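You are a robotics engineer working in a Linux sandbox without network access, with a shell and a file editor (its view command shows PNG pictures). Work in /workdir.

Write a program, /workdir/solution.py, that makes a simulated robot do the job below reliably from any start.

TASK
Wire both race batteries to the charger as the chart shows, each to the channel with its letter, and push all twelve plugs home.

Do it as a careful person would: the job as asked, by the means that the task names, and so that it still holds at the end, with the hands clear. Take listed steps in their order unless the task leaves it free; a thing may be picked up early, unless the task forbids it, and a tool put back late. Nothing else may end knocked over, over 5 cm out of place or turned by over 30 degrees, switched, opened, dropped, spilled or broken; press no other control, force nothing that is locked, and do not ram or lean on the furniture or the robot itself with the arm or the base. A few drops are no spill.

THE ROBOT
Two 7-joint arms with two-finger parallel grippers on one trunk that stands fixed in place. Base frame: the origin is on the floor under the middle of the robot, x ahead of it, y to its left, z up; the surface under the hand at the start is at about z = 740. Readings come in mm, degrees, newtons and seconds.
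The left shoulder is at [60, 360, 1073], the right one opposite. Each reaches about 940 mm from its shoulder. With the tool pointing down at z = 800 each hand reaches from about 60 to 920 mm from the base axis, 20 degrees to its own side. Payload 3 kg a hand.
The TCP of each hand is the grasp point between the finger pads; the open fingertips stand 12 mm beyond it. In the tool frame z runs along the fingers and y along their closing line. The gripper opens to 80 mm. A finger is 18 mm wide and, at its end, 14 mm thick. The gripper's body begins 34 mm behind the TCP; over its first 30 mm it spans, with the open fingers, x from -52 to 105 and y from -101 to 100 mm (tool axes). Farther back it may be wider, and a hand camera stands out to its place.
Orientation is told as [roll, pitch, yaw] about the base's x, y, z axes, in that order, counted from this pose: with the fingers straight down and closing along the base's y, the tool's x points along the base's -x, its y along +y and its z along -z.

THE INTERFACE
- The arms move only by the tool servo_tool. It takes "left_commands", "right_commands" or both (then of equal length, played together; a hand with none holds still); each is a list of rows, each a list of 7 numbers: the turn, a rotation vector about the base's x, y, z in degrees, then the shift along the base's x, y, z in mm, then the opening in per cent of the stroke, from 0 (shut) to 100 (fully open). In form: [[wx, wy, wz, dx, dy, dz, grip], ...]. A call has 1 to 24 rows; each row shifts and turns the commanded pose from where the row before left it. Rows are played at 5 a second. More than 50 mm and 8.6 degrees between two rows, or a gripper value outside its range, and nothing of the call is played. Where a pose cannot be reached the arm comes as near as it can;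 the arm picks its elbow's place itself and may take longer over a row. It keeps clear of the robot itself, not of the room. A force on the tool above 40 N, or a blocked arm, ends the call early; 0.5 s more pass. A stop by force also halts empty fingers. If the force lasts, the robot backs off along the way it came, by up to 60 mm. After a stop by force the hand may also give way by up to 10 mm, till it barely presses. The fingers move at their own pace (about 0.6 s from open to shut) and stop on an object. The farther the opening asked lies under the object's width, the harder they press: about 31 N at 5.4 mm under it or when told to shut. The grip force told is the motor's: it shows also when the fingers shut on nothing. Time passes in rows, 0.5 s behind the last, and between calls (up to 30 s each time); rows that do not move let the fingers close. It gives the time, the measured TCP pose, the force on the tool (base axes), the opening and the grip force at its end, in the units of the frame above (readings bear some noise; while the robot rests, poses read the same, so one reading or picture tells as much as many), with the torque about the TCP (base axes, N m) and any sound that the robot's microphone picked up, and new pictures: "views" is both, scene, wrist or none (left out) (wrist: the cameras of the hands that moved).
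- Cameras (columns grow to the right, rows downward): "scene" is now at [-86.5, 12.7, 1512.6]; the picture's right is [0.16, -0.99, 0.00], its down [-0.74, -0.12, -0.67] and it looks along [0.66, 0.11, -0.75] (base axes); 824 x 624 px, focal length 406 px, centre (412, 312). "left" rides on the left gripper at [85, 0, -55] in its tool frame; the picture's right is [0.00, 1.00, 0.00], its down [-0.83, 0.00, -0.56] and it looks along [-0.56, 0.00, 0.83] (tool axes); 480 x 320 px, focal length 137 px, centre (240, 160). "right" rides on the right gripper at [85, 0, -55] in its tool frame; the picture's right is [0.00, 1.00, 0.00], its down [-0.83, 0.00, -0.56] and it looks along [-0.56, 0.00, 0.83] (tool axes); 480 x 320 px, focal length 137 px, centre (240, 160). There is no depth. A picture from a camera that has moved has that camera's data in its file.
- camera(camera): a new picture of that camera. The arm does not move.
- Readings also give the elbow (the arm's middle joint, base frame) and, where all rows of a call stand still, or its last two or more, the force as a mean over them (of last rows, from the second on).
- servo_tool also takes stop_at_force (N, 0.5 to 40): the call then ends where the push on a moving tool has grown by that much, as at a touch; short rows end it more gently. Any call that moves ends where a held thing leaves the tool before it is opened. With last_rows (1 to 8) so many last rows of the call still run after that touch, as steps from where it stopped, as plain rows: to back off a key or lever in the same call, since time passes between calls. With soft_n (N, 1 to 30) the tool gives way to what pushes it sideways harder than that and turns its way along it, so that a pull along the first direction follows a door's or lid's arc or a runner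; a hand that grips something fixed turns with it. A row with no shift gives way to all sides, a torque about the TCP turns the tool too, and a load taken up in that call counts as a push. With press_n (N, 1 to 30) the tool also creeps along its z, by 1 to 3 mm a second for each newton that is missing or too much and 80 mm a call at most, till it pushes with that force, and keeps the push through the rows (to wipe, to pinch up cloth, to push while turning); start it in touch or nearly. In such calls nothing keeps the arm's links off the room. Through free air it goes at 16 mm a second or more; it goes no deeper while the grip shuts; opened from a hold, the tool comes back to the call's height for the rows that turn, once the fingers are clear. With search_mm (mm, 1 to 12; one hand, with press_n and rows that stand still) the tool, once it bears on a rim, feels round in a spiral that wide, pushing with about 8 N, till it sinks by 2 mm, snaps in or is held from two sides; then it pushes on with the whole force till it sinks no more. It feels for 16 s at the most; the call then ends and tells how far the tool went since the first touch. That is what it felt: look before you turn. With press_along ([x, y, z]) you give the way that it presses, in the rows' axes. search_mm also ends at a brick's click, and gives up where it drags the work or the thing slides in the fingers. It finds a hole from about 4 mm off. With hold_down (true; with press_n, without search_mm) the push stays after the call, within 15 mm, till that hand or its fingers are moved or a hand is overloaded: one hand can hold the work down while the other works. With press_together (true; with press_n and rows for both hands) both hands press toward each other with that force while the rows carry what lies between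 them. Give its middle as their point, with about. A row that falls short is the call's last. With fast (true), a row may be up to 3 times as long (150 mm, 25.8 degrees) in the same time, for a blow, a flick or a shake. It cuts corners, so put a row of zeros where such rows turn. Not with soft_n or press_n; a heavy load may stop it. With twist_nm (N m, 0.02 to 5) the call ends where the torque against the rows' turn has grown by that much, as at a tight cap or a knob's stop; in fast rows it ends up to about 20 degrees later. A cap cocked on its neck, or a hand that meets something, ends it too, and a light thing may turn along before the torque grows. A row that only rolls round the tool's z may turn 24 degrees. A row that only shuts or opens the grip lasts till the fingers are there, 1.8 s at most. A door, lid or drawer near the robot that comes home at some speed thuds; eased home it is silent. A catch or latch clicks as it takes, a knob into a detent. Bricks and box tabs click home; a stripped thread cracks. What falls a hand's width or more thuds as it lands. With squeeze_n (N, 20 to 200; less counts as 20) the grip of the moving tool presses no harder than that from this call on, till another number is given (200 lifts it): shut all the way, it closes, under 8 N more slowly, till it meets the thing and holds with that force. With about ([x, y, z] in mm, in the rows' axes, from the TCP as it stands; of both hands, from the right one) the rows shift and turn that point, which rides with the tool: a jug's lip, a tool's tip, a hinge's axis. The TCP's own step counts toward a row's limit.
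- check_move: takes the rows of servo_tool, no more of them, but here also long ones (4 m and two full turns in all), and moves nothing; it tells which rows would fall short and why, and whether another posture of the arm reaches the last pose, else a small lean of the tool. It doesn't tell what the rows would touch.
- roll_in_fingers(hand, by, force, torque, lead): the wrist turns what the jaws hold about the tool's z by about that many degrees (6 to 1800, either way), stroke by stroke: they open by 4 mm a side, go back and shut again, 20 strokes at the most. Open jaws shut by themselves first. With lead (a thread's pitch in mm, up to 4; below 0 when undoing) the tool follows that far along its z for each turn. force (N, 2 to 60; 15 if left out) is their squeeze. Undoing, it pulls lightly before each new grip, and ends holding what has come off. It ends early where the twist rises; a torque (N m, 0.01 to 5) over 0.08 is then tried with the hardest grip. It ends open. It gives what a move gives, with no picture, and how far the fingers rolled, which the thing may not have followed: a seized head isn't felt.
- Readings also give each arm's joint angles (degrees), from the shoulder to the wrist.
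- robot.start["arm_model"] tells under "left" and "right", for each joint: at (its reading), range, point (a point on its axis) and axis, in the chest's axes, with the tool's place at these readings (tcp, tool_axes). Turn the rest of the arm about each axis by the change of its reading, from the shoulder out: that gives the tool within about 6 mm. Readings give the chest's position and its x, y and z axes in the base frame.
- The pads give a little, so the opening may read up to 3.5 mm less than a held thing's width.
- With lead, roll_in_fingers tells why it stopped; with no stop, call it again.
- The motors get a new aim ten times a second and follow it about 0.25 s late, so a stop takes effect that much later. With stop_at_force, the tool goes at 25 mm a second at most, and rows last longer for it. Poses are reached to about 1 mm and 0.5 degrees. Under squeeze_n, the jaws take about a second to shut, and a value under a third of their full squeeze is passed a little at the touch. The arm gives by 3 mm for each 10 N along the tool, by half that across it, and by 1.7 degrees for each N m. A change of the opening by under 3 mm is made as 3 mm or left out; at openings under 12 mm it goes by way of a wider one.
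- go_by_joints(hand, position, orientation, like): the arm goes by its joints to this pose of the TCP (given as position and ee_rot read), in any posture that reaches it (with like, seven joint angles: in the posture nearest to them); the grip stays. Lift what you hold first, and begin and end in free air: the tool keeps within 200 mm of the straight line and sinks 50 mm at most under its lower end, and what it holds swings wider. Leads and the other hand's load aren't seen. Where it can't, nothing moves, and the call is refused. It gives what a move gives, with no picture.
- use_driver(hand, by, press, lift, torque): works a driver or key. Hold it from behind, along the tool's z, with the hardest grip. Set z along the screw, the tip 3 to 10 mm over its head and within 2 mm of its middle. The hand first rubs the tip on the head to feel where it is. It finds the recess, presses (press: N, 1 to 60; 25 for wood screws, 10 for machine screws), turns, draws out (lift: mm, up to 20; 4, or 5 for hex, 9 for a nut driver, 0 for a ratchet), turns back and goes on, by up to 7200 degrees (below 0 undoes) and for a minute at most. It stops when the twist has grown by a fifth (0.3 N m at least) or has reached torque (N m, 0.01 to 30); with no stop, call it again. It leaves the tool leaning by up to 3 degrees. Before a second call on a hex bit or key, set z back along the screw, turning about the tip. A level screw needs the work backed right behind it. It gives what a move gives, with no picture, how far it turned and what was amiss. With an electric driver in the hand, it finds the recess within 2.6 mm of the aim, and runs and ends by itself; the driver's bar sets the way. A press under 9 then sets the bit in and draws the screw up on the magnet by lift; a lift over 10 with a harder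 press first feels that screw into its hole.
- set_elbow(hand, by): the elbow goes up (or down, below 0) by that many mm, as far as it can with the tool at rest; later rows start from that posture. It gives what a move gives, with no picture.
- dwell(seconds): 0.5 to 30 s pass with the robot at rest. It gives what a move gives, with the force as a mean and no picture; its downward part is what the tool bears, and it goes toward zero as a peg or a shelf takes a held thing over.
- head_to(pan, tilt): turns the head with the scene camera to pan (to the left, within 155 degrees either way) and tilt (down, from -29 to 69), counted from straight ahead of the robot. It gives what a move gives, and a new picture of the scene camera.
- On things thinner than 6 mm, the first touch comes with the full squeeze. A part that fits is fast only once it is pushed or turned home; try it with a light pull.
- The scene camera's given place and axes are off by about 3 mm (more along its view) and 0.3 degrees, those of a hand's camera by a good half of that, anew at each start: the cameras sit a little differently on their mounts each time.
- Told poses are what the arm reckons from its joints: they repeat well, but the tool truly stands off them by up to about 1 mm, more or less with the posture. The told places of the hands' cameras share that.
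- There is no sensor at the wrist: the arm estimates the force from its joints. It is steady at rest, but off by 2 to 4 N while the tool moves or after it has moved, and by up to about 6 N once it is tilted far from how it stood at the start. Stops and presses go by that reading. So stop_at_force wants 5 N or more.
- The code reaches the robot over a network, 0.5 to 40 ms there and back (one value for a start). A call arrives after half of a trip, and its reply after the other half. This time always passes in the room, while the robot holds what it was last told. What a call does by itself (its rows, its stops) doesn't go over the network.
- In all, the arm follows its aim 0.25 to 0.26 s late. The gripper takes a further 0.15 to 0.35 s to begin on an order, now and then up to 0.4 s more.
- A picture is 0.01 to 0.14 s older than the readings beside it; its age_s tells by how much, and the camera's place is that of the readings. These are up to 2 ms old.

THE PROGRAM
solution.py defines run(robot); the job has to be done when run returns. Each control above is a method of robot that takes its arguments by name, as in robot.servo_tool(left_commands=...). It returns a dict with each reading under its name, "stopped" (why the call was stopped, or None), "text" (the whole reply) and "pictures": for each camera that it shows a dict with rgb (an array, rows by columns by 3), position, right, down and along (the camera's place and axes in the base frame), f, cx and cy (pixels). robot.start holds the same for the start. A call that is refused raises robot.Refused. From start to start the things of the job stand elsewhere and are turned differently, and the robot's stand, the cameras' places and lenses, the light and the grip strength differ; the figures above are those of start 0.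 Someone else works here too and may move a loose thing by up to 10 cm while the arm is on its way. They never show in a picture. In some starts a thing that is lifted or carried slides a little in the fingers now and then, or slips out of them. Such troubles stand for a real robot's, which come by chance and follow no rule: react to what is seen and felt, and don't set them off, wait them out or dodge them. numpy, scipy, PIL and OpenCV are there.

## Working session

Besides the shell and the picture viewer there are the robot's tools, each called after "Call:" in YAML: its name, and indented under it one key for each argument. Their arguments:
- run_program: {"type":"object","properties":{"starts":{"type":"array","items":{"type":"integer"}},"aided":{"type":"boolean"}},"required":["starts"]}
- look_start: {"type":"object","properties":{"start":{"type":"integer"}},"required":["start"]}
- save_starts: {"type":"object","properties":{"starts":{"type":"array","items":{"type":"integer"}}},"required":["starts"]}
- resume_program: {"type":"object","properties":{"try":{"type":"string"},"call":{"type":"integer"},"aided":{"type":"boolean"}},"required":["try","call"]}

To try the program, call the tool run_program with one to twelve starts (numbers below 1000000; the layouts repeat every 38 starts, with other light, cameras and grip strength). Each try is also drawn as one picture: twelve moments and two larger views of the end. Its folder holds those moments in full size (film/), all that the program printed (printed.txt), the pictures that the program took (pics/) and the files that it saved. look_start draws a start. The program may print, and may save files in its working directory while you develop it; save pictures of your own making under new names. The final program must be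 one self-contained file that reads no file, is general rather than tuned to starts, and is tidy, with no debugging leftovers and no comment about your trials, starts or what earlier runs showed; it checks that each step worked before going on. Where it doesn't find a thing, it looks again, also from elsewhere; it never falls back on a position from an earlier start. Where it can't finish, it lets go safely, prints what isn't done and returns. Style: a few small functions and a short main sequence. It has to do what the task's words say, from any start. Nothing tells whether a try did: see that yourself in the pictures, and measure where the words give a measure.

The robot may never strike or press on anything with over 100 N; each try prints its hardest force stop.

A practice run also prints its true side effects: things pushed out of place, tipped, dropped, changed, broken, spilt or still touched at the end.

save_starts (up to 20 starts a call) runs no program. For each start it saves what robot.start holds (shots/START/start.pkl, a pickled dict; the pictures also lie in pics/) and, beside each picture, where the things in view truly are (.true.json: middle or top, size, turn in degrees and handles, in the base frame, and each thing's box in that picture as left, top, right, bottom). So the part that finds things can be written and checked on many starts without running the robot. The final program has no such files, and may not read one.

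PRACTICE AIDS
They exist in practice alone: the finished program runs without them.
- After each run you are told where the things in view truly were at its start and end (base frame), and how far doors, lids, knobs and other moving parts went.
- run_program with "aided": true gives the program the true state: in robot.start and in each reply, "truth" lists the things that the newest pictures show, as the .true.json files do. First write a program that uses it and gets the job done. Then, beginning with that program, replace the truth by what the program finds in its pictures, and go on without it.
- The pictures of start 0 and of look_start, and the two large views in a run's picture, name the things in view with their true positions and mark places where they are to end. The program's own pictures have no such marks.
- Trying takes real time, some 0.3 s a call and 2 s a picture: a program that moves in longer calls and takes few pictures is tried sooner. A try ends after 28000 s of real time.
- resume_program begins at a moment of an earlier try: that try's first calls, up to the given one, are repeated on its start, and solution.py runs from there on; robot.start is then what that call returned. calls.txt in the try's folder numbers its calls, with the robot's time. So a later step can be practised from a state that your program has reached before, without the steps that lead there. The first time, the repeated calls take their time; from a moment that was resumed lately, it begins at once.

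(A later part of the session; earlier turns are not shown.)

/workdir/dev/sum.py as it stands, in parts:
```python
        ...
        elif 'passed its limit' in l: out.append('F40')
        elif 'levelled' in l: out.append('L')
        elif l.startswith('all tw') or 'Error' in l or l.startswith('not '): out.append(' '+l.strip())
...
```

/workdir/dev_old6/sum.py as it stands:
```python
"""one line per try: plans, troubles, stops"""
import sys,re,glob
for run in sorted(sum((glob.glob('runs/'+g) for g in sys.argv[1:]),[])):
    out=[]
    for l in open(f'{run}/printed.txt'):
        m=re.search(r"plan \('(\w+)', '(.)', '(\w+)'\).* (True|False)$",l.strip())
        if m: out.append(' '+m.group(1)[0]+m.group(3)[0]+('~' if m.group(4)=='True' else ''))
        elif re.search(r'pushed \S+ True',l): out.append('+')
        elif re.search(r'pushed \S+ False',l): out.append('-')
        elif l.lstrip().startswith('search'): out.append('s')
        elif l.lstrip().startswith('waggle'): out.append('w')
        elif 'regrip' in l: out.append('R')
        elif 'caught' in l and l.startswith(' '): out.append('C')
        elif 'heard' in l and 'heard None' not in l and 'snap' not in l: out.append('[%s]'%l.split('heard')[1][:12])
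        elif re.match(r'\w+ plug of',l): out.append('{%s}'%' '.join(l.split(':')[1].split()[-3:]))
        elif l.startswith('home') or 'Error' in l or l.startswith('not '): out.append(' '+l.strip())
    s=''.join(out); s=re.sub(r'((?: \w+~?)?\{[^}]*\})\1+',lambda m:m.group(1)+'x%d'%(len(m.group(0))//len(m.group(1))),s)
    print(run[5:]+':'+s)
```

Call:
run_program:
  starts: [0,1,2,3,4,5,6,7,8,9,10,11]
  aided: true

```text
start 0: the program ran to its end; ended at 984 s after 769 calls; force stops 0; side effects: none; picture: runs/044_start0/film.png
truly, at the start (base frame, mm): red lead middle [614.0, 372.0, 752.0]; red plug middle [591.0, 278.0, 754.0], turned 179.0 degrees; red plug middle [633.0, 277.0, 754.0], turned 179.0 degrees; white lead middle [712.0, 370.0, 752.0]; white plug middle [689.0, 279.0, 754.0], turned 179.0 degrees; white plug middle [731.0, 279.0, 754.0], turned 179.0 degrees; black lead middle [809.0, 368.0, 752.0]; black plug middle [787.0, 274.0, 754.0], turned 179.0 degrees; black plug middle [829.0, 274.0, 754.0], turned 179.0 degrees; black lead middle [602.0, -245.0, 752.0]; black plug middle [583.0, -151.0, 754.0], turned -1.0 degrees; black plug middle [625.0, -151.0, 754.0], turned -1.0 degrees; red lead middle [700.0, -247.0, 752.0]; red plug middle [681.0, -153.0, 754.0], turned -1.0 degrees; red plug middle [723.0, -153.0, 754.0], turned -1.0 degrees; white lead middle [798.0, -248.0, 752.0]
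truly, at the end (base frame, mm): red lead middle [613.0, 372.0, 752.0]; red plug middle [591.0, 278.0, 754.0], turned 179.0 degrees; red plug middle [634.0, 277.0, 754.0], turned 179.0 degrees; white lead middle [683.0, 192.0, 777.0]; white plug middle [747.0, 286.0, 762.0], turned 84.0 degrees; white plug middle [719.0, 90.0, 781.0], turned -93.0 degrees; black lead middle [617.0, 90.0, 785.0]; black plug middle [615.0, 95.0, 783.0], turned 88.0 degrees; black plug middle [722.0, 121.0, 781.0], turned -91.0 degrees; black lead middle [602.0, -245.0, 752.0]; black plug middle [583.0, -151.0, 754.0], turned -1.0 degrees; black plug middle [625.0, -152.0, 754.0], turned -1.0 degrees; red lead middle [700.0, -247.0, 752.0]; red plug middle [681.0, -153.0, 754.0], turned -1.0 degrees; red plug middle [723.0, -153.0, 754.0], turned -1.0 degrees; white lead middle [798.0, -248.0, 752.0]
n
   lettering 0.90 [ 0.5 -0. ]
follow 919.9 8 [0.4 0.  0. ] 0.1
  see#68 919.9 
  see#69 924.5 r 0.94 (-71 216 5) h-91 p0 e(-1 1 0) | r 0.89 (-114 215 6) h-92 p0 e(-0 1 0)
  see#70 930.1 r 0.90 (-71 216 5) h-91 p0 e(-0 2 0) | r 0.97 (-113 216 6) h-91 p0 e(0 2 1)
  see#71 935.8 r 0.64 (-71 216 5) h-91 p0 e(-1 1 0)
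  see#72 941.4 r 1.02 (-113 215 6) h-91 p-0 e(0 1 1) | r 1.04 (-71 215 6) h-91 p0 e(-1 1 1)
  see#73 945.4 r 0.77 (-71 217 5) h-91 p0 e(-0 2 0) | r 0.86 (-113 216 6) h-91 p0 e(0 2 0)
  see#74 950.8 r 0.90 (-71 215 6) h-90 p0 e(-1 1 0) | r 0.96 (-113 216 5) h-91 p-0 e(-0 1 0)
  see#75 956.0 r 0.89 (-114 215 5) h-92 p0 e(-0 1 0) | r 0.94 (-71 215 6) h-91 p0 e(-1 1 0) | w 0.75 (41 226 5) h19 p0 e(-2 -1 -9)
plan ('A', 'A', 'white') (30, False, 0.0, -5, 3) [-86.  64.  25.] 89 False
  see#76 963.3 w 0.52 (42 227 14) h15 p29 e(-1 0 -0)
white plug of battery A: the plug does not lie flat between the fingers
not home: [('charger', 'A', 'red'), ('A', 'A', 'red'), ('A', 'A', 'white')]

start 1: the program ran to its end; ended at 239 s after 186 calls; force stops 0; side effects: none; picture: runs/044_start1/film.png
truly, at the start (base frame, mm): red lead middle [588.0, 271.0, 752.0]; red plug middle [569.0, 177.0, 754.0], turned -179.0 degrees; red plug middle [611.0, 178.0, 754.0], turned -179.0 degrees; white lead middle [686.0, 272.0, 752.0]; white plug middle [667.0, 181.0, 754.0], turned -179.0 degrees; white plug middle [709.0, 182.0, 754.0], turned -179.0 degrees; black lead middle [784.0, 274.0, 752.0]; black plug middle [765.0, 180.0, 754.0], turned -179.0 degrees; black plug middle [807.0, 180.0, 754.0], turned -179.0 degrees; black lead middle [597.0, -345.0, 752.0]; black plug middle [574.0, -252.0, 754.0], turned 1.0 degrees; black plug middle [616.0, -251.0, 754.0], turned 1.0 degrees; red lead middle [695.0, -344.0, 752.0]; red plug middle [672.0, -251.0, 754.0], turned 1.0 degrees; red plug middle [714.0, -250.0, 754.0], turned 1.0 degrees; white lead middle [792.0, -343.0, 752.0]
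truly, at the end (base frame, mm): red lead middle [588.0, 271.0, 752.0]; red plug middle [569.0, 177.0, 754.0], turned -179.0 degrees; red plug middle [611.0, 178.0, 754.0], turned -179.0 degrees; white lead middle [686.0, 272.0, 752.0]; white plug middle [667.0, 181.0, 754.0], turned -179.0 degrees; white plug middle [709.0, 182.0, 754.0], turned -179.0 degrees; black lead middle [784.0, 274.0, 752.0]; black plug middle [765.0, 180.0, 754.0], turned -179.0 degrees; black plug middle [807.0, 180.0, 754.0], turned -179.0 degrees; black lead middle [597.0, -345.0, 752.0]; black plug middle [574.0, -252.0, 754.0], turned 1.0 degrees; black plug middle [616.0, -251.0, 754.0], turned 1.0 degrees; red lead middle [610.0, -70.0, 777.0]; red plug middle [643.0, -159.0, 758.0], turned -165.0 degrees; red plug middle [706.0, -64.0, 781.0], turned -89.0 degrees; white lead middle [792.0, -343.0, 752.0]
) | w 0.84 (83 -218 5) h90 p0 e(61 -434 1) | w 0.75 (125 -218 6) h90 p0 e(103 -433 1)
red plug of battery B: the plug lies where it cannot be gripped
   lettering 0.84 [0.5 0. ]
follow 209.5 9 [0.3 0.2 0. ] -0.1
  see#16 209.5 
  see#17 214.0 r 1.05 (-45 -119 6) h-71 p0 e(-2 4 -3) | b 0.88 (-71 -216 5) h92 p0 e(0 -2 1) | b 0.77 (-113 -215 5) h92 p0 e(0 -1 1) | w 0.85 (83 -218 5) h90 p0 e(61 -434 1) | w 0.77 (125 -218 5) h90 p0 e(103 -434 1)
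red plug of battery B: the plug lies where it cannot be gripped
   lettering 0.82 [ 0.  -0.5]
follow 224.7 9 [ 0.1 -0.2  0. ] -0.1
  see#18 224.7 
  see#19 229.2 r 1.02 (-44 -119 6) h-72 p0 e(-2 4 -3) | b 0.85 (-71 -215 5) h92 p0 e(0 -1 1) | b 0.75 (-113 -215 5) h92 p0 e(0 -1 1) | w 0.86 (83 -218 5) h90 p0 e(61 -434 1) | w 0.76 (125 -217 5) h90 p0 e(103 -433 1)
red plug of battery B: the plug lies where it cannot be gripped
not home: [('charger', 'B', 'black'), ('charger', 'B', 'white'), ('B', 'B', 'red'), ('B', 'B', 'black'), ('B', 'B', 'white')]

start 2: the program ran to its end; ended at 432 s after 349 calls; force stops 0; side effects: none; picture: runs/044_start2/film.png
truly, at the start (base frame, mm): red lead middle [589.0, 257.0, 752.0]; red plug middle [568.0, 163.0, 754.0], turned 180.0 degrees; red plug middle [610.0, 163.0, 754.0], turned 180.0 degrees; white lead middle [687.0, 257.0, 752.0]; white plug middle [666.0, 166.0, 754.0], turned 180.0 degrees; white plug middle [708.0, 166.0, 754.0], turned 180.0 degrees; black lead middle [785.0, 256.0, 752.0]; black plug middle [764.0, 163.0, 754.0], turned 180.0 degrees; black plug middle [806.0, 163.0, 754.0], turned 180.0 degrees; black lead middle [588.0, -360.0, 752.0]; black plug middle [567.0, -266.0, 754.0], turned 0.0 degrees; black plug middle [609.0, -266.0, 754.0], turned 0.0 degrees; red lead middle [686.0, -360.0, 752.0]; red plug middle [665.0, -266.0, 754.0], turned 0.0 degrees; red plug middle [707.0, -266.0, 754.0], turned 0.0 degrees; white lead middle [784.0, -360.0, 752.0]
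truly, at the end (base frame, mm): red lead middle [590.0, 257.0, 752.0]; red plug middle [569.0, 163.0, 754.0], turned -180.0 degrees; red plug middle [614.0, 163.0, 754.0], turned -178.0 degrees; white lead middle [603.0, -7.0, 780.0]; white plug middle [640.0, 77.0, 760.0], turned -9.0 degrees; white plug middle [699.0, -24.0, 782.0], turned -91.0 degrees; black lead middle [593.0, -25.0, 785.0]; black plug middle [597.0, -19.0, 786.0], turned -19.0 degrees; black plug middle [703.0, 8.0, 781.0], turned -89.0 degrees; black lead middle [588.0, -360.0, 752.0]; black plug middle [568.0, -266.0, 754.0], turned 0.0 degrees; black plug middle [610.0, -266.0, 754.0], turned 0.0 degrees; red lead middle [686.0, -360.0, 752.0]; red plug middle [666.0, -266.0, 754.0], turned 0.0 degrees; red plug middle [708.0, -266.0, 754.0], turned 0.0 degrees; white lead middle [784.0, -360.0, 752.0]
5) h69 p0 e(-3 -2 -6)
white plug of battery A: the plug lies where it cannot be gripped
   lettering 0.73 [0.5 0.5]
follow 388.8 8 [0.2 0.2 0. ] 0.1
  see#26 388.8 
  see#27 393.3 r 0.87 (-113 216 5) h-90 p0 e(-0 2 1) | r 0.98 (-69 216 6) h-88 p-0 e(-1 1 1) | w 0.85 (-45 126 6) h70 p0 e(-3 -2 -5)
white plug of battery A: the plug lies where it cannot be gripped
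   lettering 0.74 [0.  0.5]
follow 403.3 8 [-0.2  0.2  0. ] 0.0
  see#28 403.3 
  see#29 407.9 r 0.86 (-114 215 6) h-90 p-0 e(-0 1 1) | r 0.96 (-69 216 5) h-88 p-0 e(-1 2 0) | w 0.83 (-45 126 5) h68 p0 e(-3 -2 -5)
white plug of battery A: the plug lies where it cannot be gripped
   lettering 0.74 [0.  0.5]
follow 417.7 8 [-0.   0.3  0. ] 0.1
  see#30 417.7 
  see#31 422.2 r 0.86 (-114 215 6) h-90 p0 e(-0 1 1) | r 0.94 (-69 216 5) h-88 p-0 e(-1 1 0) | w 0.84 (-45 126 6) h69 p0 e(-3 -2 -5)
white plug of battery A: the plug lies where it cannot be gripped
not home: [('charger', 'A', 'red'), ('A', 'A', 'red'), ('A', 'A', 'white')]

start 3: the program ran to its end; ended at 853 s after 722 calls; force stops 0; side effects: none; picture: runs/044_start3/film.png
truly, at the start (base frame, mm): red lead middle [614.0, 287.0, 752.0]; red plug middle [593.0, 193.0, 754.0], turned -180.0 degrees; red plug middle [635.0, 193.0, 754.0], turned -180.0 degrees; white lead middle [712.0, 287.0, 752.0]; white plug middle [691.0, 196.0, 754.0], turned -180.0 degrees; white plug middle [733.0, 196.0, 754.0], turned -180.0 degrees; black lead middle [810.0, 287.0, 752.0]; black plug middle [789.0, 193.0, 754.0], turned -180.0 degrees; black plug middle [831.0, 193.0, 754.0], turned -180.0 degrees; black lead middle [615.0, -330.0, 752.0]; black plug middle [594.0, -236.0, 754.0], turned 0.0 degrees; black plug middle [636.0, -236.0, 754.0], turned 0.0 degrees; red lead middle [713.0, -330.0, 752.0]; red plug middle [692.0, -236.0, 754.0], turned 0.0 degrees; red plug middle [734.0, -236.0, 754.0], turned 0.0 degrees; white lead middle [811.0, -329.0, 752.0]
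truly, at the end (base frame, mm): red lead middle [615.0, 286.0, 752.0]; red plug middle [596.0, 192.0, 754.0], turned -178.0 degrees; red plug middle [638.0, 193.0, 754.0], turned -179.0 degrees; white lead middle [713.0, 287.0, 752.0]; white plug middle [694.0, 196.0, 754.0], turned -179.0 degrees; white plug middle [736.0, 196.0, 754.0], turned -179.0 degrees; black lead middle [811.0, 287.0, 752.0]; black plug middle [792.0, 193.0, 754.0], turned -179.0 degrees; black plug middle [834.0, 193.0, 754.0], turned -179.0 degrees; black lead middle [631.0, -116.0, 800.0]; black plug middle [628.0, -155.0, 784.0], turned -179.0 degrees; black plug middle [734.0, -82.0, 781.0], turned -89.0 degrees; red lead middle [628.0, -46.0, 791.0]; red plug middle [627.0, -91.0, 784.0], turned 179.0 degrees; red plug middle [734.0, -50.0, 781.0], turned -90.0 degrees; white lead middle [626.0, -97.0, 790.0]
step [ 0.7  0.2 13.5] [2.3 0.1 2.8] 
     step [ 1.   0.3 11.6] [2.7 0.1 3.9] 
     step [0.8 0.1 8.4] [3.7 0.8 2.1] 
     step [0.8 0.1 7.8] [2.5 0.4 5.1] 
     step [0.9 0.2 7. ] [2.1 0.3 7.4] 
     step [1.2 0.1 6.3] [ 0.8  0.1 10.1] 
     step [1.  0.2 6. ] [ 0.  -0.1 12.6] 
     step [1.  0.1 2.5] [1.5 0.4 6.8] 
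   peck 822.8 (0, 0) touch 6.2 easy 7.7 depth 11.5 force 7
   pushed 822.8 True [1.  0.1 2.5] 11.3
     step [ 1.3 -0.   1.6] [ 0.4 -0.4  9.6] 
     step [ 1.4 -0.   1.5] [0.1 0.5 8.9] 
     step [ 1.3 -0.   1.5] [ 2.   2.5 10. ] 
     step [ 1.4 -0.   1.4] [-0.7 -2.  20. ] 
     step [ 1.5 -0.1  1.4] [-1.7 -2.3 23.5] 
   bottom 11.5 12.6 24
   regrip 826.4 12.6 24
     step [ 1.7 -0.   2.8] [-2.1 -0.8  5. ] 
     step [ 1.7 -0.1  2.8] [-3.5 -0.8  9.4] 
     step [ 1.7 -0.1  2.7] [-1.1 -0.6 11.9] 
     step [ 1.7 -0.1  2.7] [-2.3  1.  10.7] 
     step [ 1.8 -0.1  2.7] [-3.8 -3.4 20.4] 
     step [ 1.8 -0.2  2.6] [-5.1 -1.7 24.9] 
   bottom 11.1 11.4 25 False
not home: []

start 4: the program ran to its end; ended at 504 s after 400 calls; force stops 1, the hardest at 40 N; side effects: duo minus lead a y is still touched; duo minus lead a is still touched; picture: runs/044_start4/film.png
truly, at the start (base frame, mm): red lead middle [649.0, 338.0, 752.0]; red plug middle [630.0, 244.0, 754.0], turned -179.0 degrees; red plug middle [672.0, 245.0, 754.0], turned -179.0 degrees; white lead middle [747.0, 340.0, 752.0]; white plug middle [728.0, 249.0, 754.0], turned -179.0 degrees; white plug middle [770.0, 250.0, 754.0], turned -179.0 degrees; black lead middle [845.0, 342.0, 752.0]; black plug middle [826.0, 248.0, 754.0], turned -179.0 degrees; black plug middle [868.0, 249.0, 754.0], turned -179.0 degrees; black lead middle [661.0, -278.0, 752.0]; black plug middle [638.0, -185.0, 754.0], turned 1.0 degrees; black plug middle [680.0, -184.0, 754.0], turned 1.0 degrees; red lead middle [759.0, -276.0, 752.0]; red plug middle [736.0, -183.0, 754.0], turned 1.0 degrees; red plug middle [778.0, -182.0, 754.0], turned 1.0 degrees; white lead middle [857.0, -274.0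, 752.0]
truly, at the end (base frame, mm): red lead middle [620.0, 413.0, 752.0]; red plug middle [606.0, 320.0, 754.0], turned -174.0 degrees; red plug middle [645.0, 320.0, 754.0], turned -179.0 degrees; white lead middle [720.0, 414.0, 752.0]; white plug middle [698.0, 324.0, 754.0], turned -180.0 degrees; white plug middle [744.0, 321.0, 754.0], turned -176.0 degrees; black lead middle [553.0, 442.0, 890.0]; black plug middle [608.0, 452.0, 764.0], turned 79.0 degrees; black plug middle [537.0, 437.0, 953.0], turned 59.0 degrees; black lead middle [639.0, -205.0, 752.0]; black plug middle [618.0, -112.0, 754.0], turned -3.0 degrees; black plug middle [665.0, -111.0, 754.0], turned -5.0 degrees; red lead middle [736.0, -202.0, 752.0]; red plug middle [709.0, -109.0, 754.0], turned 4.0 degrees; red plug middle [761.0, -108.0, 754.0], turned -4.0 degrees; white lead middle [832.0, -199.0, 752.0]
1.01 (-16 216 6) h-88 p-0 e(0 0 1) | w 0.56 (22 218 5) h-93 p-0 e(1 5 1)
plan ('A', 'A', 'black') (0, False, -8, 0, 0) [ 90. 250.   6.] 31 True
  see#44 455.7 b 0.98 (80 206 5) h9 p-1 e(0 -1 0)
   lay down at 45
   lettering 0.88 [-0.5 -0. ]
follow 476.6 10 [-0.4 -0.1  0. ] 0.0
  see#45 476.6 
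  see#46 481.2 r 0.96 (-72 214 6) h-90 p0 e(0 0 1) | r 0.88 (-114 214 5) h-89 p-0 e(0 1 1) | w 0.98 (-16 216 6) h-88 p0 e(0 0 1) | w 0.93 (22 213 5) h-93 p0 e(1 1 1)
  see#47 487.6 r 1.01 (-114 214 6) h-89 p0 e(0 1 1) | r 0.75 (-72 214 6) h-89 p0 e(0 1 1) | b 0.79 (56 238 5) h7 p0 e(95 46 -110) | w 0.59 (22 213 6) h-93 p0 e(1 1 1)
plan ('A', 'A', 'black') (30, False, 0.0, 0, 3) [-86.  32.  25.] 91 False
  see#48 493.1 b -0.02 (107 263 -51) h5 p-3 e(47 0 -119)
black plug of battery A: the plug is not where it was seen
  ! left 503.9 heard pop  [519.2 429.5 959.4] [0. 0. 0.]
not home: [('charger', 'A', 'red'), ('charger', 'A', 'white'), ('A', 'A', 'red'), ('A', 'A', 'black'), ('A', 'A', 'white')]

start 5: the program ran to its end; ended at 1236 s after 1121 calls; force stops 0; side effects: none; picture: runs/044_start5/film.png
truly, at the start (base frame, mm): red lead middle [650.0, 284.0, 752.0]; red plug middle [629.0, 191.0, 754.0], turned -180.0 degrees; red plug middle [671.0, 191.0, 754.0], turned 180.0 degrees; white lead middle [748.0, 284.0, 752.0]; white plug middle [727.0, 194.0, 754.0], turned -180.0 degrees; white plug middle [769.0, 194.0, 754.0], turned 180.0 degrees; black lead middle [846.0, 284.0, 752.0]; black plug middle [825.0, 190.0, 754.0], turned -180.0 degrees; black plug middle [867.0, 190.0, 754.0], turned 180.0 degrees; black lead middle [651.0, -332.0, 752.0]; black plug middle [629.0, -238.0, 754.0], turned 0.0 degrees; black plug middle [671.0, -239.0, 754.0], turned 0.0 degrees; red lead middle [748.0, -332.0, 752.0]; red plug middle [727.0, -239.0, 754.0], turned 0.0 degrees; red plug middle [769.0, -239.0, 754.0], turned 0.0 degrees; white lead middle [846.0, -332.0, 752.0]
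truly, at the end (base frame, mm): red lead middle [650.0, 284.0, 752.0]; red plug middle [631.0, 191.0, 754.0], turned -179.0 degrees; red plug middle [673.0, 191.0, 754.0], turned -180.0 degrees; white lead middle [748.0, 284.0, 752.0]; white plug middle [728.0, 194.0, 754.0], turned -179.0 degrees; white plug middle [770.0, 194.0, 754.0], turned -179.0 degrees; black lead middle [846.0, 284.0, 752.0]; black plug middle [827.0, 191.0, 754.0], turned -179.0 degrees; black plug middle [869.0, 191.0, 754.0], turned -179.0 degrees; black lead middle [651.0, -332.0, 752.0]; black plug middle [632.0, -239.0, 754.0], turned -2.0 degrees; black plug middle [673.0, -238.0, 754.0], turned -2.0 degrees; red lead middle [657.0, -36.0, 800.0]; red plug middle [766.0, -51.0, 781.0], turned -90.0 degrees; red plug middle [659.0, -92.0, 784.0], turned -166.0 degrees; white lead middle [691.0, -157.0, 777.0]
.1 9. ] [-1.3 -0.1 11.4] 
     step [1.2 5.1 9. ] [-2.6 -2.4 18.5] 
     step [1.2 5.1 9. ] [-3.4 -0.4 17.5] 
     step [1.3 5.1 9. ] [-4.1 -1.  21. ] 
     step [1.4 5.1 8.9] [-4.4 -1.3 23.3] 
   peck 1200.3 (4.4, 0) touch -1.1 easy -1.0 depth -0.9 force 23
     step [ 0.5 -3.7 10.9] [-0.8  1.6 -0.2] 
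     step [ 0.4 -4.1  9. ] [-0.9  1.7 -0.8] 
     step [ 0.5 -4.   9. ] [-2.3  0.9  5. ] 
     step [ 0.5 -4.1  9. ] [-3.9  0.5  9.5] 
     step [ 0.7 -4.   8.9] [-4.6  0.4 12.3] 
     step [ 0.8 -4.   8.9] [-5.6 -0.1 14.8] 
     step [ 0.8 -4.   8.9] [-4.1 -0.1 19. ] 
     step [ 0.8 -4.   8.8] [-5.   0.  21.4] 
     step [ 0.9 -4.   8.8] [-5.4 -0.4 23.7] 
   peck 1211.4 (-4.4, 0) touch -1.0 easy -0.9 depth -0.8 force 24
   pushed 1212.1 False [ 0.  -3.8 13.3] 10.1
  see#64 1212.8 
   held: truth-want [ 68. 320. -47.] tilt 90 yaw -179.0
   lay down at 90
white plug of battery B: the plug did not click home
not home: [('charger', 'B', 'black'), ('B', 'B', 'black'), ('B', 'B', 'white')]

start 6: the program ran to its end; ended at 1288 s after 1056 calls; force stops 0; side effects: none; picture: runs/044_start6/film.png
truly, at the start (base frame, mm): red lead middle [590.0, 355.0, 752.0]; red plug middle [571.0, 261.0, 754.0], turned -179.0 degrees; red plug middle [613.0, 262.0, 754.0], turned -179.0 degrees; white lead middle [688.0, 357.0, 752.0]; white plug middle [669.0, 266.0, 754.0], turned -179.0 degrees; white plug middle [711.0, 267.0, 754.0], turned -179.0 degrees; black lead middle [786.0, 359.0, 752.0]; black plug middle [767.0, 265.0, 754.0], turned -179.0 degrees; black plug middle [809.0, 265.0, 754.0], turned -179.0 degrees; black lead middle [601.0, -261.0, 752.0]; black plug middle [578.0, -168.0, 754.0], turned 1.0 degrees; black plug middle [620.0, -167.0, 754.0], turned 1.0 degrees; red lead middle [699.0, -259.0, 752.0]; red plug middle [676.0, -166.0, 754.0], turned 1.0 degrees; red plug middle [718.0, -165.0, 754.0], turned 1.0 degrees; white lead middle [797.0, -257.0, 752.0]
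truly, at the end (base frame, mm): red lead middle [664.0, 229.0, 782.0]; red plug middle [708.0, 141.0, 781.0], turned -90.0 degrees; red plug middle [662.0, 261.0, 756.0], turned -140.0 degrees; white lead middle [599.0, 103.0, 806.0]; white plug middle [682.0, 94.0, 760.0], turned -37.0 degrees; white plug middle [602.0, 111.0, 787.0], turned -179.0 degrees; black lead middle [599.0, 66.0, 787.0]; black plug middle [708.0, 109.0, 781.0], turned -89.0 degrees; black plug middle [602.0, 79.0, 784.0], turned -15.0 degrees; black lead middle [601.0, -261.0, 752.0]; black plug middle [578.0, -168.0, 754.0], turned 1.0 degrees; black plug middle [620.0, -167.0, 754.0], turned 1.0 degrees; red lead middle [699.0, -259.0, 752.0]; red plug middle [676.0, -166.0, 754.0], turned 1.0 degrees; red plug middle [718.0, -165.0, 754.0], turned 1.0 degrees; white lead middle [797.0, -257.0, 752.0]
False, -8, 15, 0) [ 16. 177.   6.] 47 True
  see#96 1158.4 r 0.78 (59 153 6) h46 p2 e(-0 -1 -1)
   lay down at 45
   lettering 0.57 [ 0.5 -0.5]
follow 1179.9 5 [ 0.1 -0.1  0. ] 0.0
  see#97 1179.9 
  see#98 1184.4 r 1.11 (23 180 6) h87 p0 e(1 -1 -1)
plan ('A', 'A', 'red') (0, False, -8, 0, 0) [ 10. 170.   6.] 8 True
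  see#99 1194.5 r 1.00 (23 180 7) h87 p1 e(1 -1 1)
   lay down at 45
   lettering 0.57 [0. 0.]
follow 1217.6 5 [ 0.1 -0.1  0. ] 0.0
  see#100 1217.6 
  see#101 1222.2 r 1.16 (18 182 5) h106 p0 e(2 -1 -1)
plan ('A', 'A', 'red') (0, True, 0, 0, 0) [  5. 180.   6.] 106 True
  see#102 1227.1 r 1.06 (17 184 12) h105 p5 e(1 1 5)
   lay down at 45
   lettering 0.57 [0.5 0. ]
follow 1248.4 5 [ 0.2 -0.   0. ] 0.0
  see#103 1248.4 
  see#104 1253.0 r 1.07 (11 169 5) h108 p0 e(2 -2 -1)
plan ('A', 'A', 'red') (-15, False, 0, -15, 0) [-16. 197.   6.] 65 True
  see#105 1263.2 r 0.88 (10 169 7) h108 p-1 e(1 -2 0)
   lay down at 45
not home: [('charger', 'A', 'white'), ('A', 'A', 'red')]

start 7: the program crashed; ended at 640 s after 527 calls; force stops 1, the hardest at 40 N; side effects: none; picture: runs/044_start7/film.png
truly, at the start (base frame, mm): red lead middle [598.0, 373.0, 752.0]; red plug middle [578.0, 279.0, 754.0], turned 180.0 degrees; red plug middle [620.0, 279.0, 754.0], turned 180.0 degrees; white lead middle [697.0, 373.0, 752.0]; white plug middle [676.0, 282.0, 754.0], turned 180.0 degrees; white plug middle [718.0, 282.0, 754.0], turned 180.0 degrees; black lead middle [794.0, 372.0, 752.0]; black plug middle [774.0, 279.0, 754.0], turned 180.0 degrees; black plug middle [816.0, 279.0, 754.0], turned 180.0 degrees; black lead middle [598.0, -244.0, 752.0]; black plug middle [577.0, -150.0, 754.0], turned 0.0 degrees; black plug middle [619.0, -150.0, 754.0], turned 0.0 degrees; red lead middle [696.0, -244.0, 752.0]; red plug middle [675.0, -150.0, 754.0], turned 0.0 degrees; red plug middle [717.0, -150.0, 754.0], turned 0.0 degrees; white lead middle [794.0, -244.0, 752.0]
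truly, at the end (base frame, mm): red lead middle [599.0, 373.0, 752.0]; red plug middle [578.0, 279.0, 754.0], turned 180.0 degrees; red plug middle [620.0, 279.0, 754.0], turned 179.0 degrees; white lead middle [697.0, 373.0, 752.0]; white plug middle [676.0, 282.0, 754.0], turned 180.0 degrees; white plug middle [718.0, 282.0, 754.0], turned 180.0 degrees; black lead middle [794.0, 372.0, 752.0]; black plug middle [774.0, 279.0, 754.0], turned 180.0 degrees; black plug middle [816.0, 279.0, 754.0], turned 180.0 degrees; black lead middle [598.0, -246.0, 753.0]; black plug middle [573.0, -152.0, 756.0], turned 3.0 degrees; black plug middle [624.0, -153.0, 754.0], turned -5.0 degrees; red lead middle [646.0, -47.0, 830.0]; red plug middle [712.0, 36.0, 781.0], turned -89.0 degrees; red plug middle [627.0, -66.0, 790.0], turned 168.0 degrees; white lead middle [657.0, -104.0, 767.0]
 see#38 527.2 w 0.80 (26 -137 8) h-46 p-0 e(-2 -355 4)
  ! right 533.1 heard None row 1 (right hand): the force on the tool passed its limit at 40 N (the re [726.7 -93.7 772.7] [2.1 0.  4.1]
white plug of battery B: the fingers do not hold the plug squarely (gap 0.0 mm)
follow 544.4 4 [-0.1  0.5  0. ] -0.3
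  see#39 544.4 
  see#40 549.0 b 0.83 (-70 -214 5) h90 p0 e(1 -0 1) | b 0.69 (-112 -215 5) h91 p0 e(0 -1 1) | b 0.51 (-49 -95 6) h-121 p0 e(22 119 1) | b 0.66 (-35 -65 6) h74 p-1 e(36 149 2) | w 0.74 (30 -136 5) h-48 p-0 e(2 -354 1) | w 0.60 (-45 -18 5) h-28 p-0 e(-30 -235 1)
plan ('B', 'B', 'white') (-15, False, 8, -15, -22) [  19. -174.    6.] -27 True
  see#41 559.8 w 0.79 (30 -139 8) h-50 p-2 e(2 -356 4)
   lay down at 45
   lettering 0.32 [-12.5   0. ]
follow 580.9 0 [-12.5   0.    0. ] 0.0
  see#42 580.9 
  see#43 585.5 b 1.04 (-57 -213 6) h88 p-0 e(1 2 2) | b 0.59 (-101 -217 6) h94 p0 e(1 -2 1) | b 0.57 (-25 -144 5) h60 p0 e(33 70 1) | w 0.91 (28 -160 6) h-56 p0 e(-13 -378 1) | w 0.57 (-36 -75 5) h-27 p0 e(-35 -293 1)
plan ('B', 'B', 'white') (-15, False, 8, 0, 0) [ -10. -190.    6.] -21 True
  see#44 597.8 w 0.80 (28 -161 7) h-55 p-0 e(-13 -378 3)
   lay down at 45
   lettering 0.30 [-1.  19.5]
follow 619.0 0 [-1.  19.5  0. ] 0.0
  see#45 619.0 
  see#46 623.6 b 1.08 (-52 -235 6) h85 p-0 e(0 2 2) | b 0.68 (-103 -236 5) h88 p0 e(0 0 -1) | b 0.90 (68 -137 6) h-8 p-0 e(121 100 1) | b 0.76 (108 -139 5) h172 p0 e(160 97 1) | w 0.67 (-5 -161 5) h9 p0 e(-5 -359 1) | w 0.77 (-36 -103 6) h-22 p-0 e(-35 -301 1)
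plan ('B', 'B', 'white') (0, False, 0, 15, 0) [ -10. -220.    6.] -36 True
  see#47 632.4 w -0.01 (-41 -80 -32) h-4 p37 e(-40 -278 -36)
white plug of battery B: the plug is not where it was seen
Traceback (most recent call last):
  File "solution.py", line 1419, in run
    _run(Spy(robot))
    ~~~~^^^^^^^^^^^^
  File "solution.py", line 1459, in _run
    connect(hands[letter], hands[other], bench, letter, colour)
    ~~~~~~~^^^^^^^^^^^^^^^^^^^^^^^^^^^^^^^^^^^^^^^^^^^^^^^^^^^^
  File "solution.py", line 1317, in connect
    follow_board(hand, bench, keys[0])
    ~~~~~~~~~~~~^^^^^^^^^^^^^^^^^^^^^^
  File "solution.py", line 921, in follow_board
    raise Lost("the board is not where it was")
<run_path>.Lost: the board is not where it was

start 8: the program ran to its end; ended at 813 s after 714 calls; force stops 1, the hardest at 40 N; side effects: none; picture: runs/044_start8/film.png
truly, at the start (base frame, mm): red lead middle [595.0, 294.0, 752.0]; red plug middle [574.0, 200.0, 754.0], turned 179.0 degrees; red plug middle [616.0, 200.0, 754.0], turned 179.0 degrees; white lead middle [693.0, 293.0, 752.0]; white plug middle [672.0, 202.0, 754.0], turned 179.0 degrees; white plug middle [714.0, 202.0, 754.0], turned 179.0 degrees; black lead middle [791.0, 292.0, 752.0]; black plug middle [770.0, 198.0, 754.0], turned 179.0 degrees; black plug middle [812.0, 198.0, 754.0], turned 179.0 degrees; black lead middle [590.0, -323.0, 752.0]; black plug middle [569.0, -229.0, 754.0], turned -1.0 degrees; black plug middle [612.0, -229.0, 754.0], turned -1.0 degrees; red lead middle [688.0, -324.0, 752.0]; red plug middle [667.0, -230.0, 754.0], turned -1.0 degrees; red plug middle [709.0, -230.0, 754.0], turned -1.0 degrees; white lead middle [786.0, -324.0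, 752.0]
truly, at the end (base frame, mm): red lead middle [596.0, 294.0, 752.0]; red plug middle [576.0, 200.0, 755.0], turned -179.0 degrees; red plug middle [618.0, 200.0, 755.0], turned -180.0 degrees; white lead middle [607.0, -4.0, 765.0]; white plug middle [695.0, -15.0, 756.0], turned -83.0 degrees; white plug middle [699.0, 11.0, 758.0], turned -100.0 degrees; black lead middle [664.0, 49.0, 816.0]; black plug middle [603.0, 18.0, 784.0], turned 176.0 degrees; black plug middle [710.0, 44.0, 781.0], turned -91.0 degrees; black lead middle [590.0, -322.0, 752.0]; black plug middle [572.0, -229.0, 754.0], turned -1.0 degrees; black plug middle [614.0, -229.0, 754.0], turned -1.0 degrees; red lead middle [688.0, -324.0, 752.0]; red plug middle [669.0, -230.0, 754.0], turned -1.0 degrees; red plug middle [711.0, -230.0, 754.0], turned -2.0 degrees; white lead middle [786.0, -324.0, 752.0]
A: a finger has come down on something
   lettering 0.80 [0.5 0.5]
follow 752.2 8 [ 0.3 -0.4  0. ] -0.0
  see#60 752.2 
  see#61 758.4 r 0.85 (-114 215 5) h-89 p0 e(1 2 -1) | r 0.92 (-73 216 5) h-90 p0 e(0 2 -1) | w 0.57 (7 -5 6) h0 p0 e(-1 -6 -2)
plan ('charger', 'A', 'white') (15, False, 0, 0, 0) [ 20. 170.   6.] 0 True
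  see#62 765.9 w 0.68 (6 2 11) h7 p-7 e(-2 0 4)
white plug of channel A: the fingers do not hold the plug squarely (gap 0.0 mm)
   lettering 0.81 [0.5 0.5]
follow 780.8 8 [ 0.2 -0.2  0. ] -0.0
  see#63 780.8 
  see#64 787.1 r 0.85 (-114 215 5) h-90 p-0 e(1 2 -1) | r 0.90 (-73 216 6) h-90 p-0 e(0 2 -1) | w 0.59 (6 -5 6) h-2 p-0 e(-2 -5 -2) | w 0.52 (7 -5 6) h-170 p0 e(-1 -5 -2)
plan ('charger', 'A', 'white') (-15, False, 0, -15, 0) [-30. 180.   6.] 190 True
  see#65 794.9 w -0.00 (8 -5 5) h-168 p4 e(1 -5 -2)
white plug of channel A: the plug is not where it was seen
not home: [('charger', 'A', 'red'), ('charger', 'A', 'white'), ('A', 'A', 'red'), ('A', 'A', 'white')]

start 9: the program ran to its end; ended at 546 s after 486 calls; force stops 0; side effects: none; picture: runs/044_start9/film.png
truly, at the start (base frame, mm): red lead middle [601.0, 362.0, 752.0]; red plug middle [580.0, 268.0, 754.0], turned 180.0 degrees; red plug middle [622.0, 268.0, 754.0], turned 180.0 degrees; white lead middle [699.0, 362.0, 752.0]; white plug middle [678.0, 271.0, 754.0], turned 180.0 degrees; white plug middle [720.0, 271.0, 754.0], turned 180.0 degrees; black lead middle [797.0, 361.0, 752.0]; black plug middle [776.0, 268.0, 754.0], turned 180.0 degrees; black plug middle [818.0, 268.0, 754.0], turned 180.0 degrees; black lead middle [601.0, -255.0, 752.0]; black plug middle [579.0, -161.0, 754.0], turned 0.0 degrees; black plug middle [621.0, -161.0, 754.0], turned 0.0 degrees; red lead middle [699.0, -255.0, 752.0]; red plug middle [677.0, -161.0, 754.0], turned 0.0 degrees; red plug middle [719.0, -161.0, 754.0], turned 0.0 degrees; white lead middle [796.0, -255.0, 752.0]
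truly, at the end (base frame, mm): red lead middle [601.0, 362.0, 752.0]; red plug middle [580.0, 268.0, 754.0], turned 180.0 degrees; red plug middle [622.0, 268.0, 754.0], turned 180.0 degrees; white lead middle [699.0, 362.0, 752.0]; white plug middle [678.0, 271.0, 754.0], turned 180.0 degrees; white plug middle [720.0, 271.0, 754.0], turned 180.0 degrees; black lead middle [797.0, 361.0, 752.0]; black plug middle [776.0, 268.0, 754.0], turned -180.0 degrees; black plug middle [818.0, 268.0, 754.0], turned -180.0 degrees; black lead middle [601.0, -255.0, 752.0]; black plug middle [580.0, -161.0, 754.0], turned 0.0 degrees; black plug middle [621.0, -161.0, 754.0], turned 0.0 degrees; red lead middle [605.0, 41.0, 795.0]; red plug middle [714.0, 25.0, 781.0], turned -90.0 degrees; red plug middle [607.0, -15.0, 784.0], turned -177.0 degrees; white lead middle [617.0, -41.0, 777.0]
white plug of battery B: the plug is not where it was seen
   lettering 0.67 [1. 0.]
follow 496.2 6 [0.4 0.2 0. ] -0.1
  see#39 496.2 
  see#40 500.8 b 0.74 (-114 -214 6) h91 p0 e(-1 -1 0) | b 0.83 (-72 -214 5) h90 p-0 e(-0 -1 0) | w 0.51 (3 -89 5) h146 p-0 e(17 -307 0)
plan ('B', 'B', 'white') (-15, False, -8, 15, 0) [   2. -157.    6.] 70 True
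  see#41 507.4 w -0.00 (3 -89 5) h147 p0 e(18 -308 0)
white plug of battery B: the plug is not where it was seen
   lettering 0.67 [1.  0.5]
follow 520.1 6 [0.1 0.3 0. ] -0.1
  see#42 520.1 
  see#43 524.6 b 0.81 (-72 -215 5) h91 p0 e(-0 -2 0) | b 0.74 (-114 -215 5) h91 p0 e(-1 -2 0) | w 0.49 (-68 -111 30) h-96 p0 e(-54 -330 25) | w 0.47 (-68 -100 30) h97 p-2 e(-53 -319 25)
plan ('B', 'B', 'white') (0, False, 0, 0, 0) [ -30. -200.    6.] -32 True
  see#44 535.2 w 0.24 (-73 -104 20) h-119 p39 e(-59 -323 15)
white plug of battery B: the plug is not where it was seen
not home: [('charger', 'B', 'black'), ('B', 'B', 'black'), ('B', 'B', 'white')]

start 10: the program ran to its end; ended at 484 s after 376 calls; force stops 0; side effects: none; picture: runs/044_start10/film.png
truly, at the start (base frame, mm): red lead middle [601.0, 366.0, 752.0]; red plug middle [581.0, 272.0, 754.0], turned -179.0 degrees; red plug middle [623.0, 273.0, 754.0], turned -179.0 degrees; white lead middle [699.0, 367.0, 752.0]; white plug middle [679.0, 276.0, 754.0], turned -179.0 degrees; white plug middle [721.0, 277.0, 754.0], turned -179.0 degrees; black lead middle [797.0, 369.0, 752.0]; black plug middle [777.0, 275.0, 754.0], turned -179.0 degrees; black plug middle [819.0, 275.0, 754.0], turned -179.0 degrees; black lead middle [610.0, -250.0, 752.0]; black plug middle [587.0, -157.0, 754.0], turned 1.0 degrees; black plug middle [629.0, -156.0, 754.0], turned 1.0 degrees; red lead middle [708.0, -249.0, 752.0]; red plug middle [685.0, -156.0, 754.0], turned 1.0 degrees; red plug middle [727.0, -155.0, 754.0], turned 1.0 degrees; white lead middle [806.0, -247.0, 752.0]
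truly, at the end (base frame, mm): red lead middle [609.0, 382.0, 752.0]; red plug middle [589.0, 288.0, 754.0], turned -179.0 degrees; red plug middle [631.0, 289.0, 754.0], turned -180.0 degrees; white lead middle [707.0, 382.0, 752.0]; white plug middle [675.0, 292.0, 754.0], turned 173.0 degrees; white plug middle [738.0, 292.0, 754.0], turned -174.0 degrees; black lead middle [722.0, 247.0, 769.0]; black plug middle [724.0, 137.0, 781.0], turned -90.0 degrees; black plug middle [790.0, 295.0, 758.0], turned 133.0 degrees; black lead middle [614.0, -234.0, 752.0]; black plug middle [592.0, -141.0, 754.0], turned 0.0 degrees; black plug middle [634.0, -140.0, 754.0], turned 0.0 degrees; red lead middle [712.0, -234.0, 752.0]; red plug middle [690.0, -140.0, 754.0], turned 0.0 degrees; red plug middle [732.0, -140.0, 754.0], turned 0.0 degrees; white lead middle [809.0, -233.0, 752.0]
-2)
   lay down at 45
   lettering 0.92 [0. 0.]
follow 416.7 10 [-0.  -0.1  0. ] -0.0
  see#37 416.7 
  see#38 421.2 r 0.83 (-71 215 5) h-90 p-0 e(1 0 0) | r 0.75 (-113 214 6) h-89 p-0 e(1 1 0) | b 0.79 (90 219 6) h31 p0 e(2 -1 -4) | w 1.06 (-27 217 6) h-98 p0 e(0 -0 0) | w 1.03 (36 216 6) h-84 p0 e(1 -0 0)
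plan ('A', 'A', 'black') (0, False, 0, 0, 0) [100. 250.   6.] 30 True
  see#39 429.3 b 1.05 (88 220 7) h33 p-5 e(1 -1 -2)
   lay down at 45
   lettering 0.93 [0.5 0. ]
follow 450.0 10 [ 0.3 -0.   0. ] 0.1
  see#40 450.0 
  see#41 454.6 r 0.85 (-71 215 6) h-90 p0 e(1 1 0) | r 0.73 (-113 215 6) h-90 p0 e(1 1 1) | b 0.83 (86 231 5) h39 p0 e(2 -0 -3) | w 1.05 (-27 217 6) h-97 p0 e(0 -0 0) | w 0.99 (36 216 6) h-84 p0 e(1 -0 0)
plan ('A', 'A', 'black') (0, False, 0, 0, 0) [110. 250.   6.] 29 True
  see#42 462.8 b 1.02 (85 231 6) h41 p-5 e(1 -1 -2)
   lay down at 45
not home: [('charger', 'A', 'red'), ('charger', 'A', 'white'), ('A', 'A', 'red'), ('A', 'A', 'black'), ('A', 'A', 'white')]

start 11: the program ran to its end; ended at 925 s after 789 calls; force stops 0; side effects: none; picture: runs/044_start11/film.png
truly, at the start (base frame, mm): red lead middle [593.0, 254.0, 752.0]; red plug middle [574.0, 160.0, 754.0], turned -178.0 degrees; red plug middle [616.0, 161.0, 754.0], turned -179.0 degrees; white lead middle [691.0, 257.0, 752.0]; white plug middle [672.0, 166.0, 754.0], turned -178.0 degrees; white plug middle [714.0, 167.0, 754.0], turned -179.0 degrees; black lead middle [789.0, 260.0, 752.0]; black plug middle [770.0, 165.0, 754.0], turned -178.0 degrees; black plug middle [812.0, 167.0, 754.0], turned -179.0 degrees; black lead middle [609.0, -362.0, 752.0]; black plug middle [586.0, -269.0, 754.0], turned 1.0 degrees; black plug middle [628.0, -267.0, 754.0], turned 2.0 degrees; red lead middle [707.0, -359.0, 752.0]; red plug middle [684.0, -266.0, 754.0], turned 1.0 degrees; red plug middle [726.0, -265.0, 754.0], turned 2.0 degrees; white lead middle [805.0, -356.0, 752.0]
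truly, at the end (base frame, mm): red lead middle [593.0, 254.0, 752.0]; red plug middle [575.0, 160.0, 754.0], turned -178.0 degrees; red plug middle [617.0, 161.0, 754.0], turned -178.0 degrees; white lead middle [691.0, 257.0, 752.0]; white plug middle [673.0, 166.0, 754.0], turned -178.0 degrees; white plug middle [715.0, 167.0, 754.0], turned -178.0 degrees; black lead middle [789.0, 260.0, 752.0]; black plug middle [770.0, 165.0, 754.0], turned -179.0 degrees; black plug middle [812.0, 167.0, 754.0], turned -178.0 degrees; black lead middle [609.0, -150.0, 793.0]; black plug middle [611.0, -186.0, 784.0], turned 173.0 degrees; black plug middle [717.0, -111.0, 781.0], turned -88.0 degrees; red lead middle [602.0, -75.0, 789.0]; red plug middle [716.0, -78.0, 781.0], turned -89.0 degrees; red plug middle [609.0, -122.0, 784.0], turned -176.0 degrees; white lead middle [611.0, -138.0, 797.0]
 step [ 0.2 -0.2  3.8] [-2.  -0.4  5.9] 
     step [ 0.2 -0.1  3.4] [-3.  -2.7  8.6] 
     step [ 0.2 -0.2  2.9] [-3.  -1.1 11.4] 
     step [ 0.2 -0.2  2.4] [-3.4 -1.4 13.9] 
     step [ 0.1 -0.  -1.2] [ 0.7 -1.   7.3] 
   peck 893.2 (0, 0) touch 10.2 easy 11.1 depth 15.2 force 7
   pushed 893.2 True [ 0.1 -0.  -1.2] 12.1
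     step [ 0.1 -0.  -1.5] [-0.9 -2.  12.3] 
     step [ 0.1 -0.  -1.5] [-1.9 -2.1 15.4] 
     step [ 0.1 -0.  -1.6] [-3.4 -1.9 19. ] 
     step [ 0.1 -0.  -1.6] [-3.1 -1.5 20.7] 
     step [ 0.2 -0.  -1.7] [-4.2 -1.6 23.3] 
   bottom 15.2 15.7 23
   regrip 896.9 15.7 23
     step [ 0.  -0.2  0.3] [-2.  -3.9  5.4] 
     step [ 0.  -0.2  0.3] [-2.7 -3.1  6.5] 
     step [ 0.  -0.2  0.3] [-4.4 -3.7 11.7] 
     step [ 0.1 -0.3  0.2] [-6.3 -4.2 15.5] 
     step [ 0.1 -0.3  0.2] [-4.6 -4.9 21.7] 
     step [ 0.2 -0.3  0.2] [-4.8 -2.3 22.4] 
     step [ 0.2 -0.4  0.1] [-2.8 -1.7 22.9] 
     step [ 0.2 -0.5  0. ] [-4.3 -1.6 26.1] 
   bottom 13.7 14.0 26 False
not home: []
```

```bash
cd /workdir; sed -i "s/elif 'levelled' in l: out.append('L')/elif 'levelled' in l: out.append('L')\n        elif l.startswith('INJECT'): out.append('<'+l.split()[-1]+'>')/" dev/sum.py; python3 dev/sum.py '044_*'
```

```text
044_start0: cb<cs>{in the fingers} cb.+ Ab~ Ab{down on something} Ab~ Ab{between the fingers} Ab~ Ab........+ cw<cs>{in the fingers} cw.+ Aw~ Aw{in the fingers} Aw~ Aw{in the fingers} Aw{between the fingers} Aw~{it was seen} Aw{between the fingers} Aw~{it was seen} Aw{between the fingers} not home: [('charger', 'A', 'red'), ('A', 'A', 'red'), ('A', 'A', 'white')]
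044_start1: cr<cs>{in the fingers} cr.+ Br~{(gap 0.0 mm)}{cannot be gripped}x4 not home: [('charger', 'B', 'black'), ('charger', 'B', 'white'), ('B', 'B', 'red'), ('B', 'B', 'black'), ('B', 'B', 'white')]
044_start10: cb.+ Ab~ Ab<bd>{it was dropped} Ab{it was seen} Ab~CCC Ab~{(gap 0.0 mm)} Ab{between the fingers} Ab~ Ab~ Ab~ Ab~ not home: [('charger', 'A', 'red'), ('charger', 'A', 'white'), ('A', 'A', 'red'), ('A', 'A', 'black'), ('A', 'A', 'white')]
044_start11: cr.+ Br~ Br<bd>{it was dropped} Br~ Br~ Br.+ cw.+ Bw~ Bw<bs>{in the fingers} Bw.........-{not click home} Bw.+ cb<cs>{in the fingers} cb.+ Bb.+ not home: []
044_start2: cb<cs>{in the fingers} cb.+ Ab~ Ab.+ cw<cs>{in the fingers} cw.R+{cannot be gripped}x4 not home: [('charger', 'A', 'red'), ('A', 'A', 'red'), ('A', 'A', 'white')]
044_start3: cr<cs>{in the fingers} cr.+ Br~ Br~ Br.+ cw<cs>{in the fingers} cwSLIP{on its way} cw..-L.+ Bw.+ cb~ cb~ cb<cs>{in the fingers} cb.+ Bb~ Bb.+ not home: []
044_start4: cb.+ Ab~ Ab<bd>{it was dropped} Ab~{it was seen}x2 Ab~CCC Ab~ Ab~ Ab~F40 Ab~ Ab{it was seen}[ pop  [519.2] not home: [('charger', 'A', 'red'), ('charger', 'A', 'white'), ('A', 'A', 'red'), ('A', 'A', 'black'), ('A', 'A', 'white')]
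044_start5: cr.....R-{(gap 0.0 mm)} cr.R+ Br~ Br<bd>{it was dropped} Br~ Br.+ cw.+ Bw~ Bw<bd>{it was dropped}[ thud  [ 744] Bw~ Bw.........-{not click home} Bw.........-{not click home} Bw.........-{not click home} Bw.........-{not click home} not home: [('charger', 'B', 'black'), ('B', 'B', 'black'), ('B', 'B', 'white')]
044_start6: cb.+ Ab~ Ab<bs>{in the fingers} Ab~ Ab~ Ab~ Ab~ Ab~ Ab.+ cw.+ Aw~ Aw<bd>{it was dropped}[ pop  [695.1] Aw~SLIP{on its way} Aw~ Aw~ Aw.+{come out again} cr.+ Ar<bd>{it was dropped} Ar~ Ar~ Ar.RR-{it is home} Ar~{it was seen}x2 Ar~ Ar~ Ar~ Ar~ not home: [('charger', 'A', 'white'), ('A', 'A', 'red')]
044_start7: cr.+ Br~ Br<bs>{in the fingers} Br~ Br~ Br.+ cw.+ Bw<bd>{it was dropped} Bw{it was seen} Bw~ Bw~F40{(gap 0.0 mm)} Bw~ Bw~ Bw~{it was seen}
044_start8: cb<cd>{it was dropped} cb~ cb{between the fingers} cb~ cb{down on something} cb~ cb.+ Ab.+ cw<cd>{it was dropped} cw~ cw.-L...R-{not click home} cw{down on something} cw~{it was seen} cw~{(gap 0.0 mm)} cw{down on something} cw~{(gap 0.0 mm)} cwF40{down on something} cw~{(gap 0.0 mm)} cw~{it was seen} not home: [('charger', 'A', 'red'), ('charger', 'A', 'white'), ('A', 'A', 'red'), ('A', 'A', 'white')]
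044_start9: cr<cd>{it was dropped} cr.R+ Br~ Br.+ cw<cd>{it was dropped} cw~ cw.+ Bw~{it was seen} Bw~{(gap 0.0 mm)} Bw~{it was seen}x4 not home: [('charger', 'B', 'black'), ('B', 'B', 'black'), ('B', 'B', 'white')]
```

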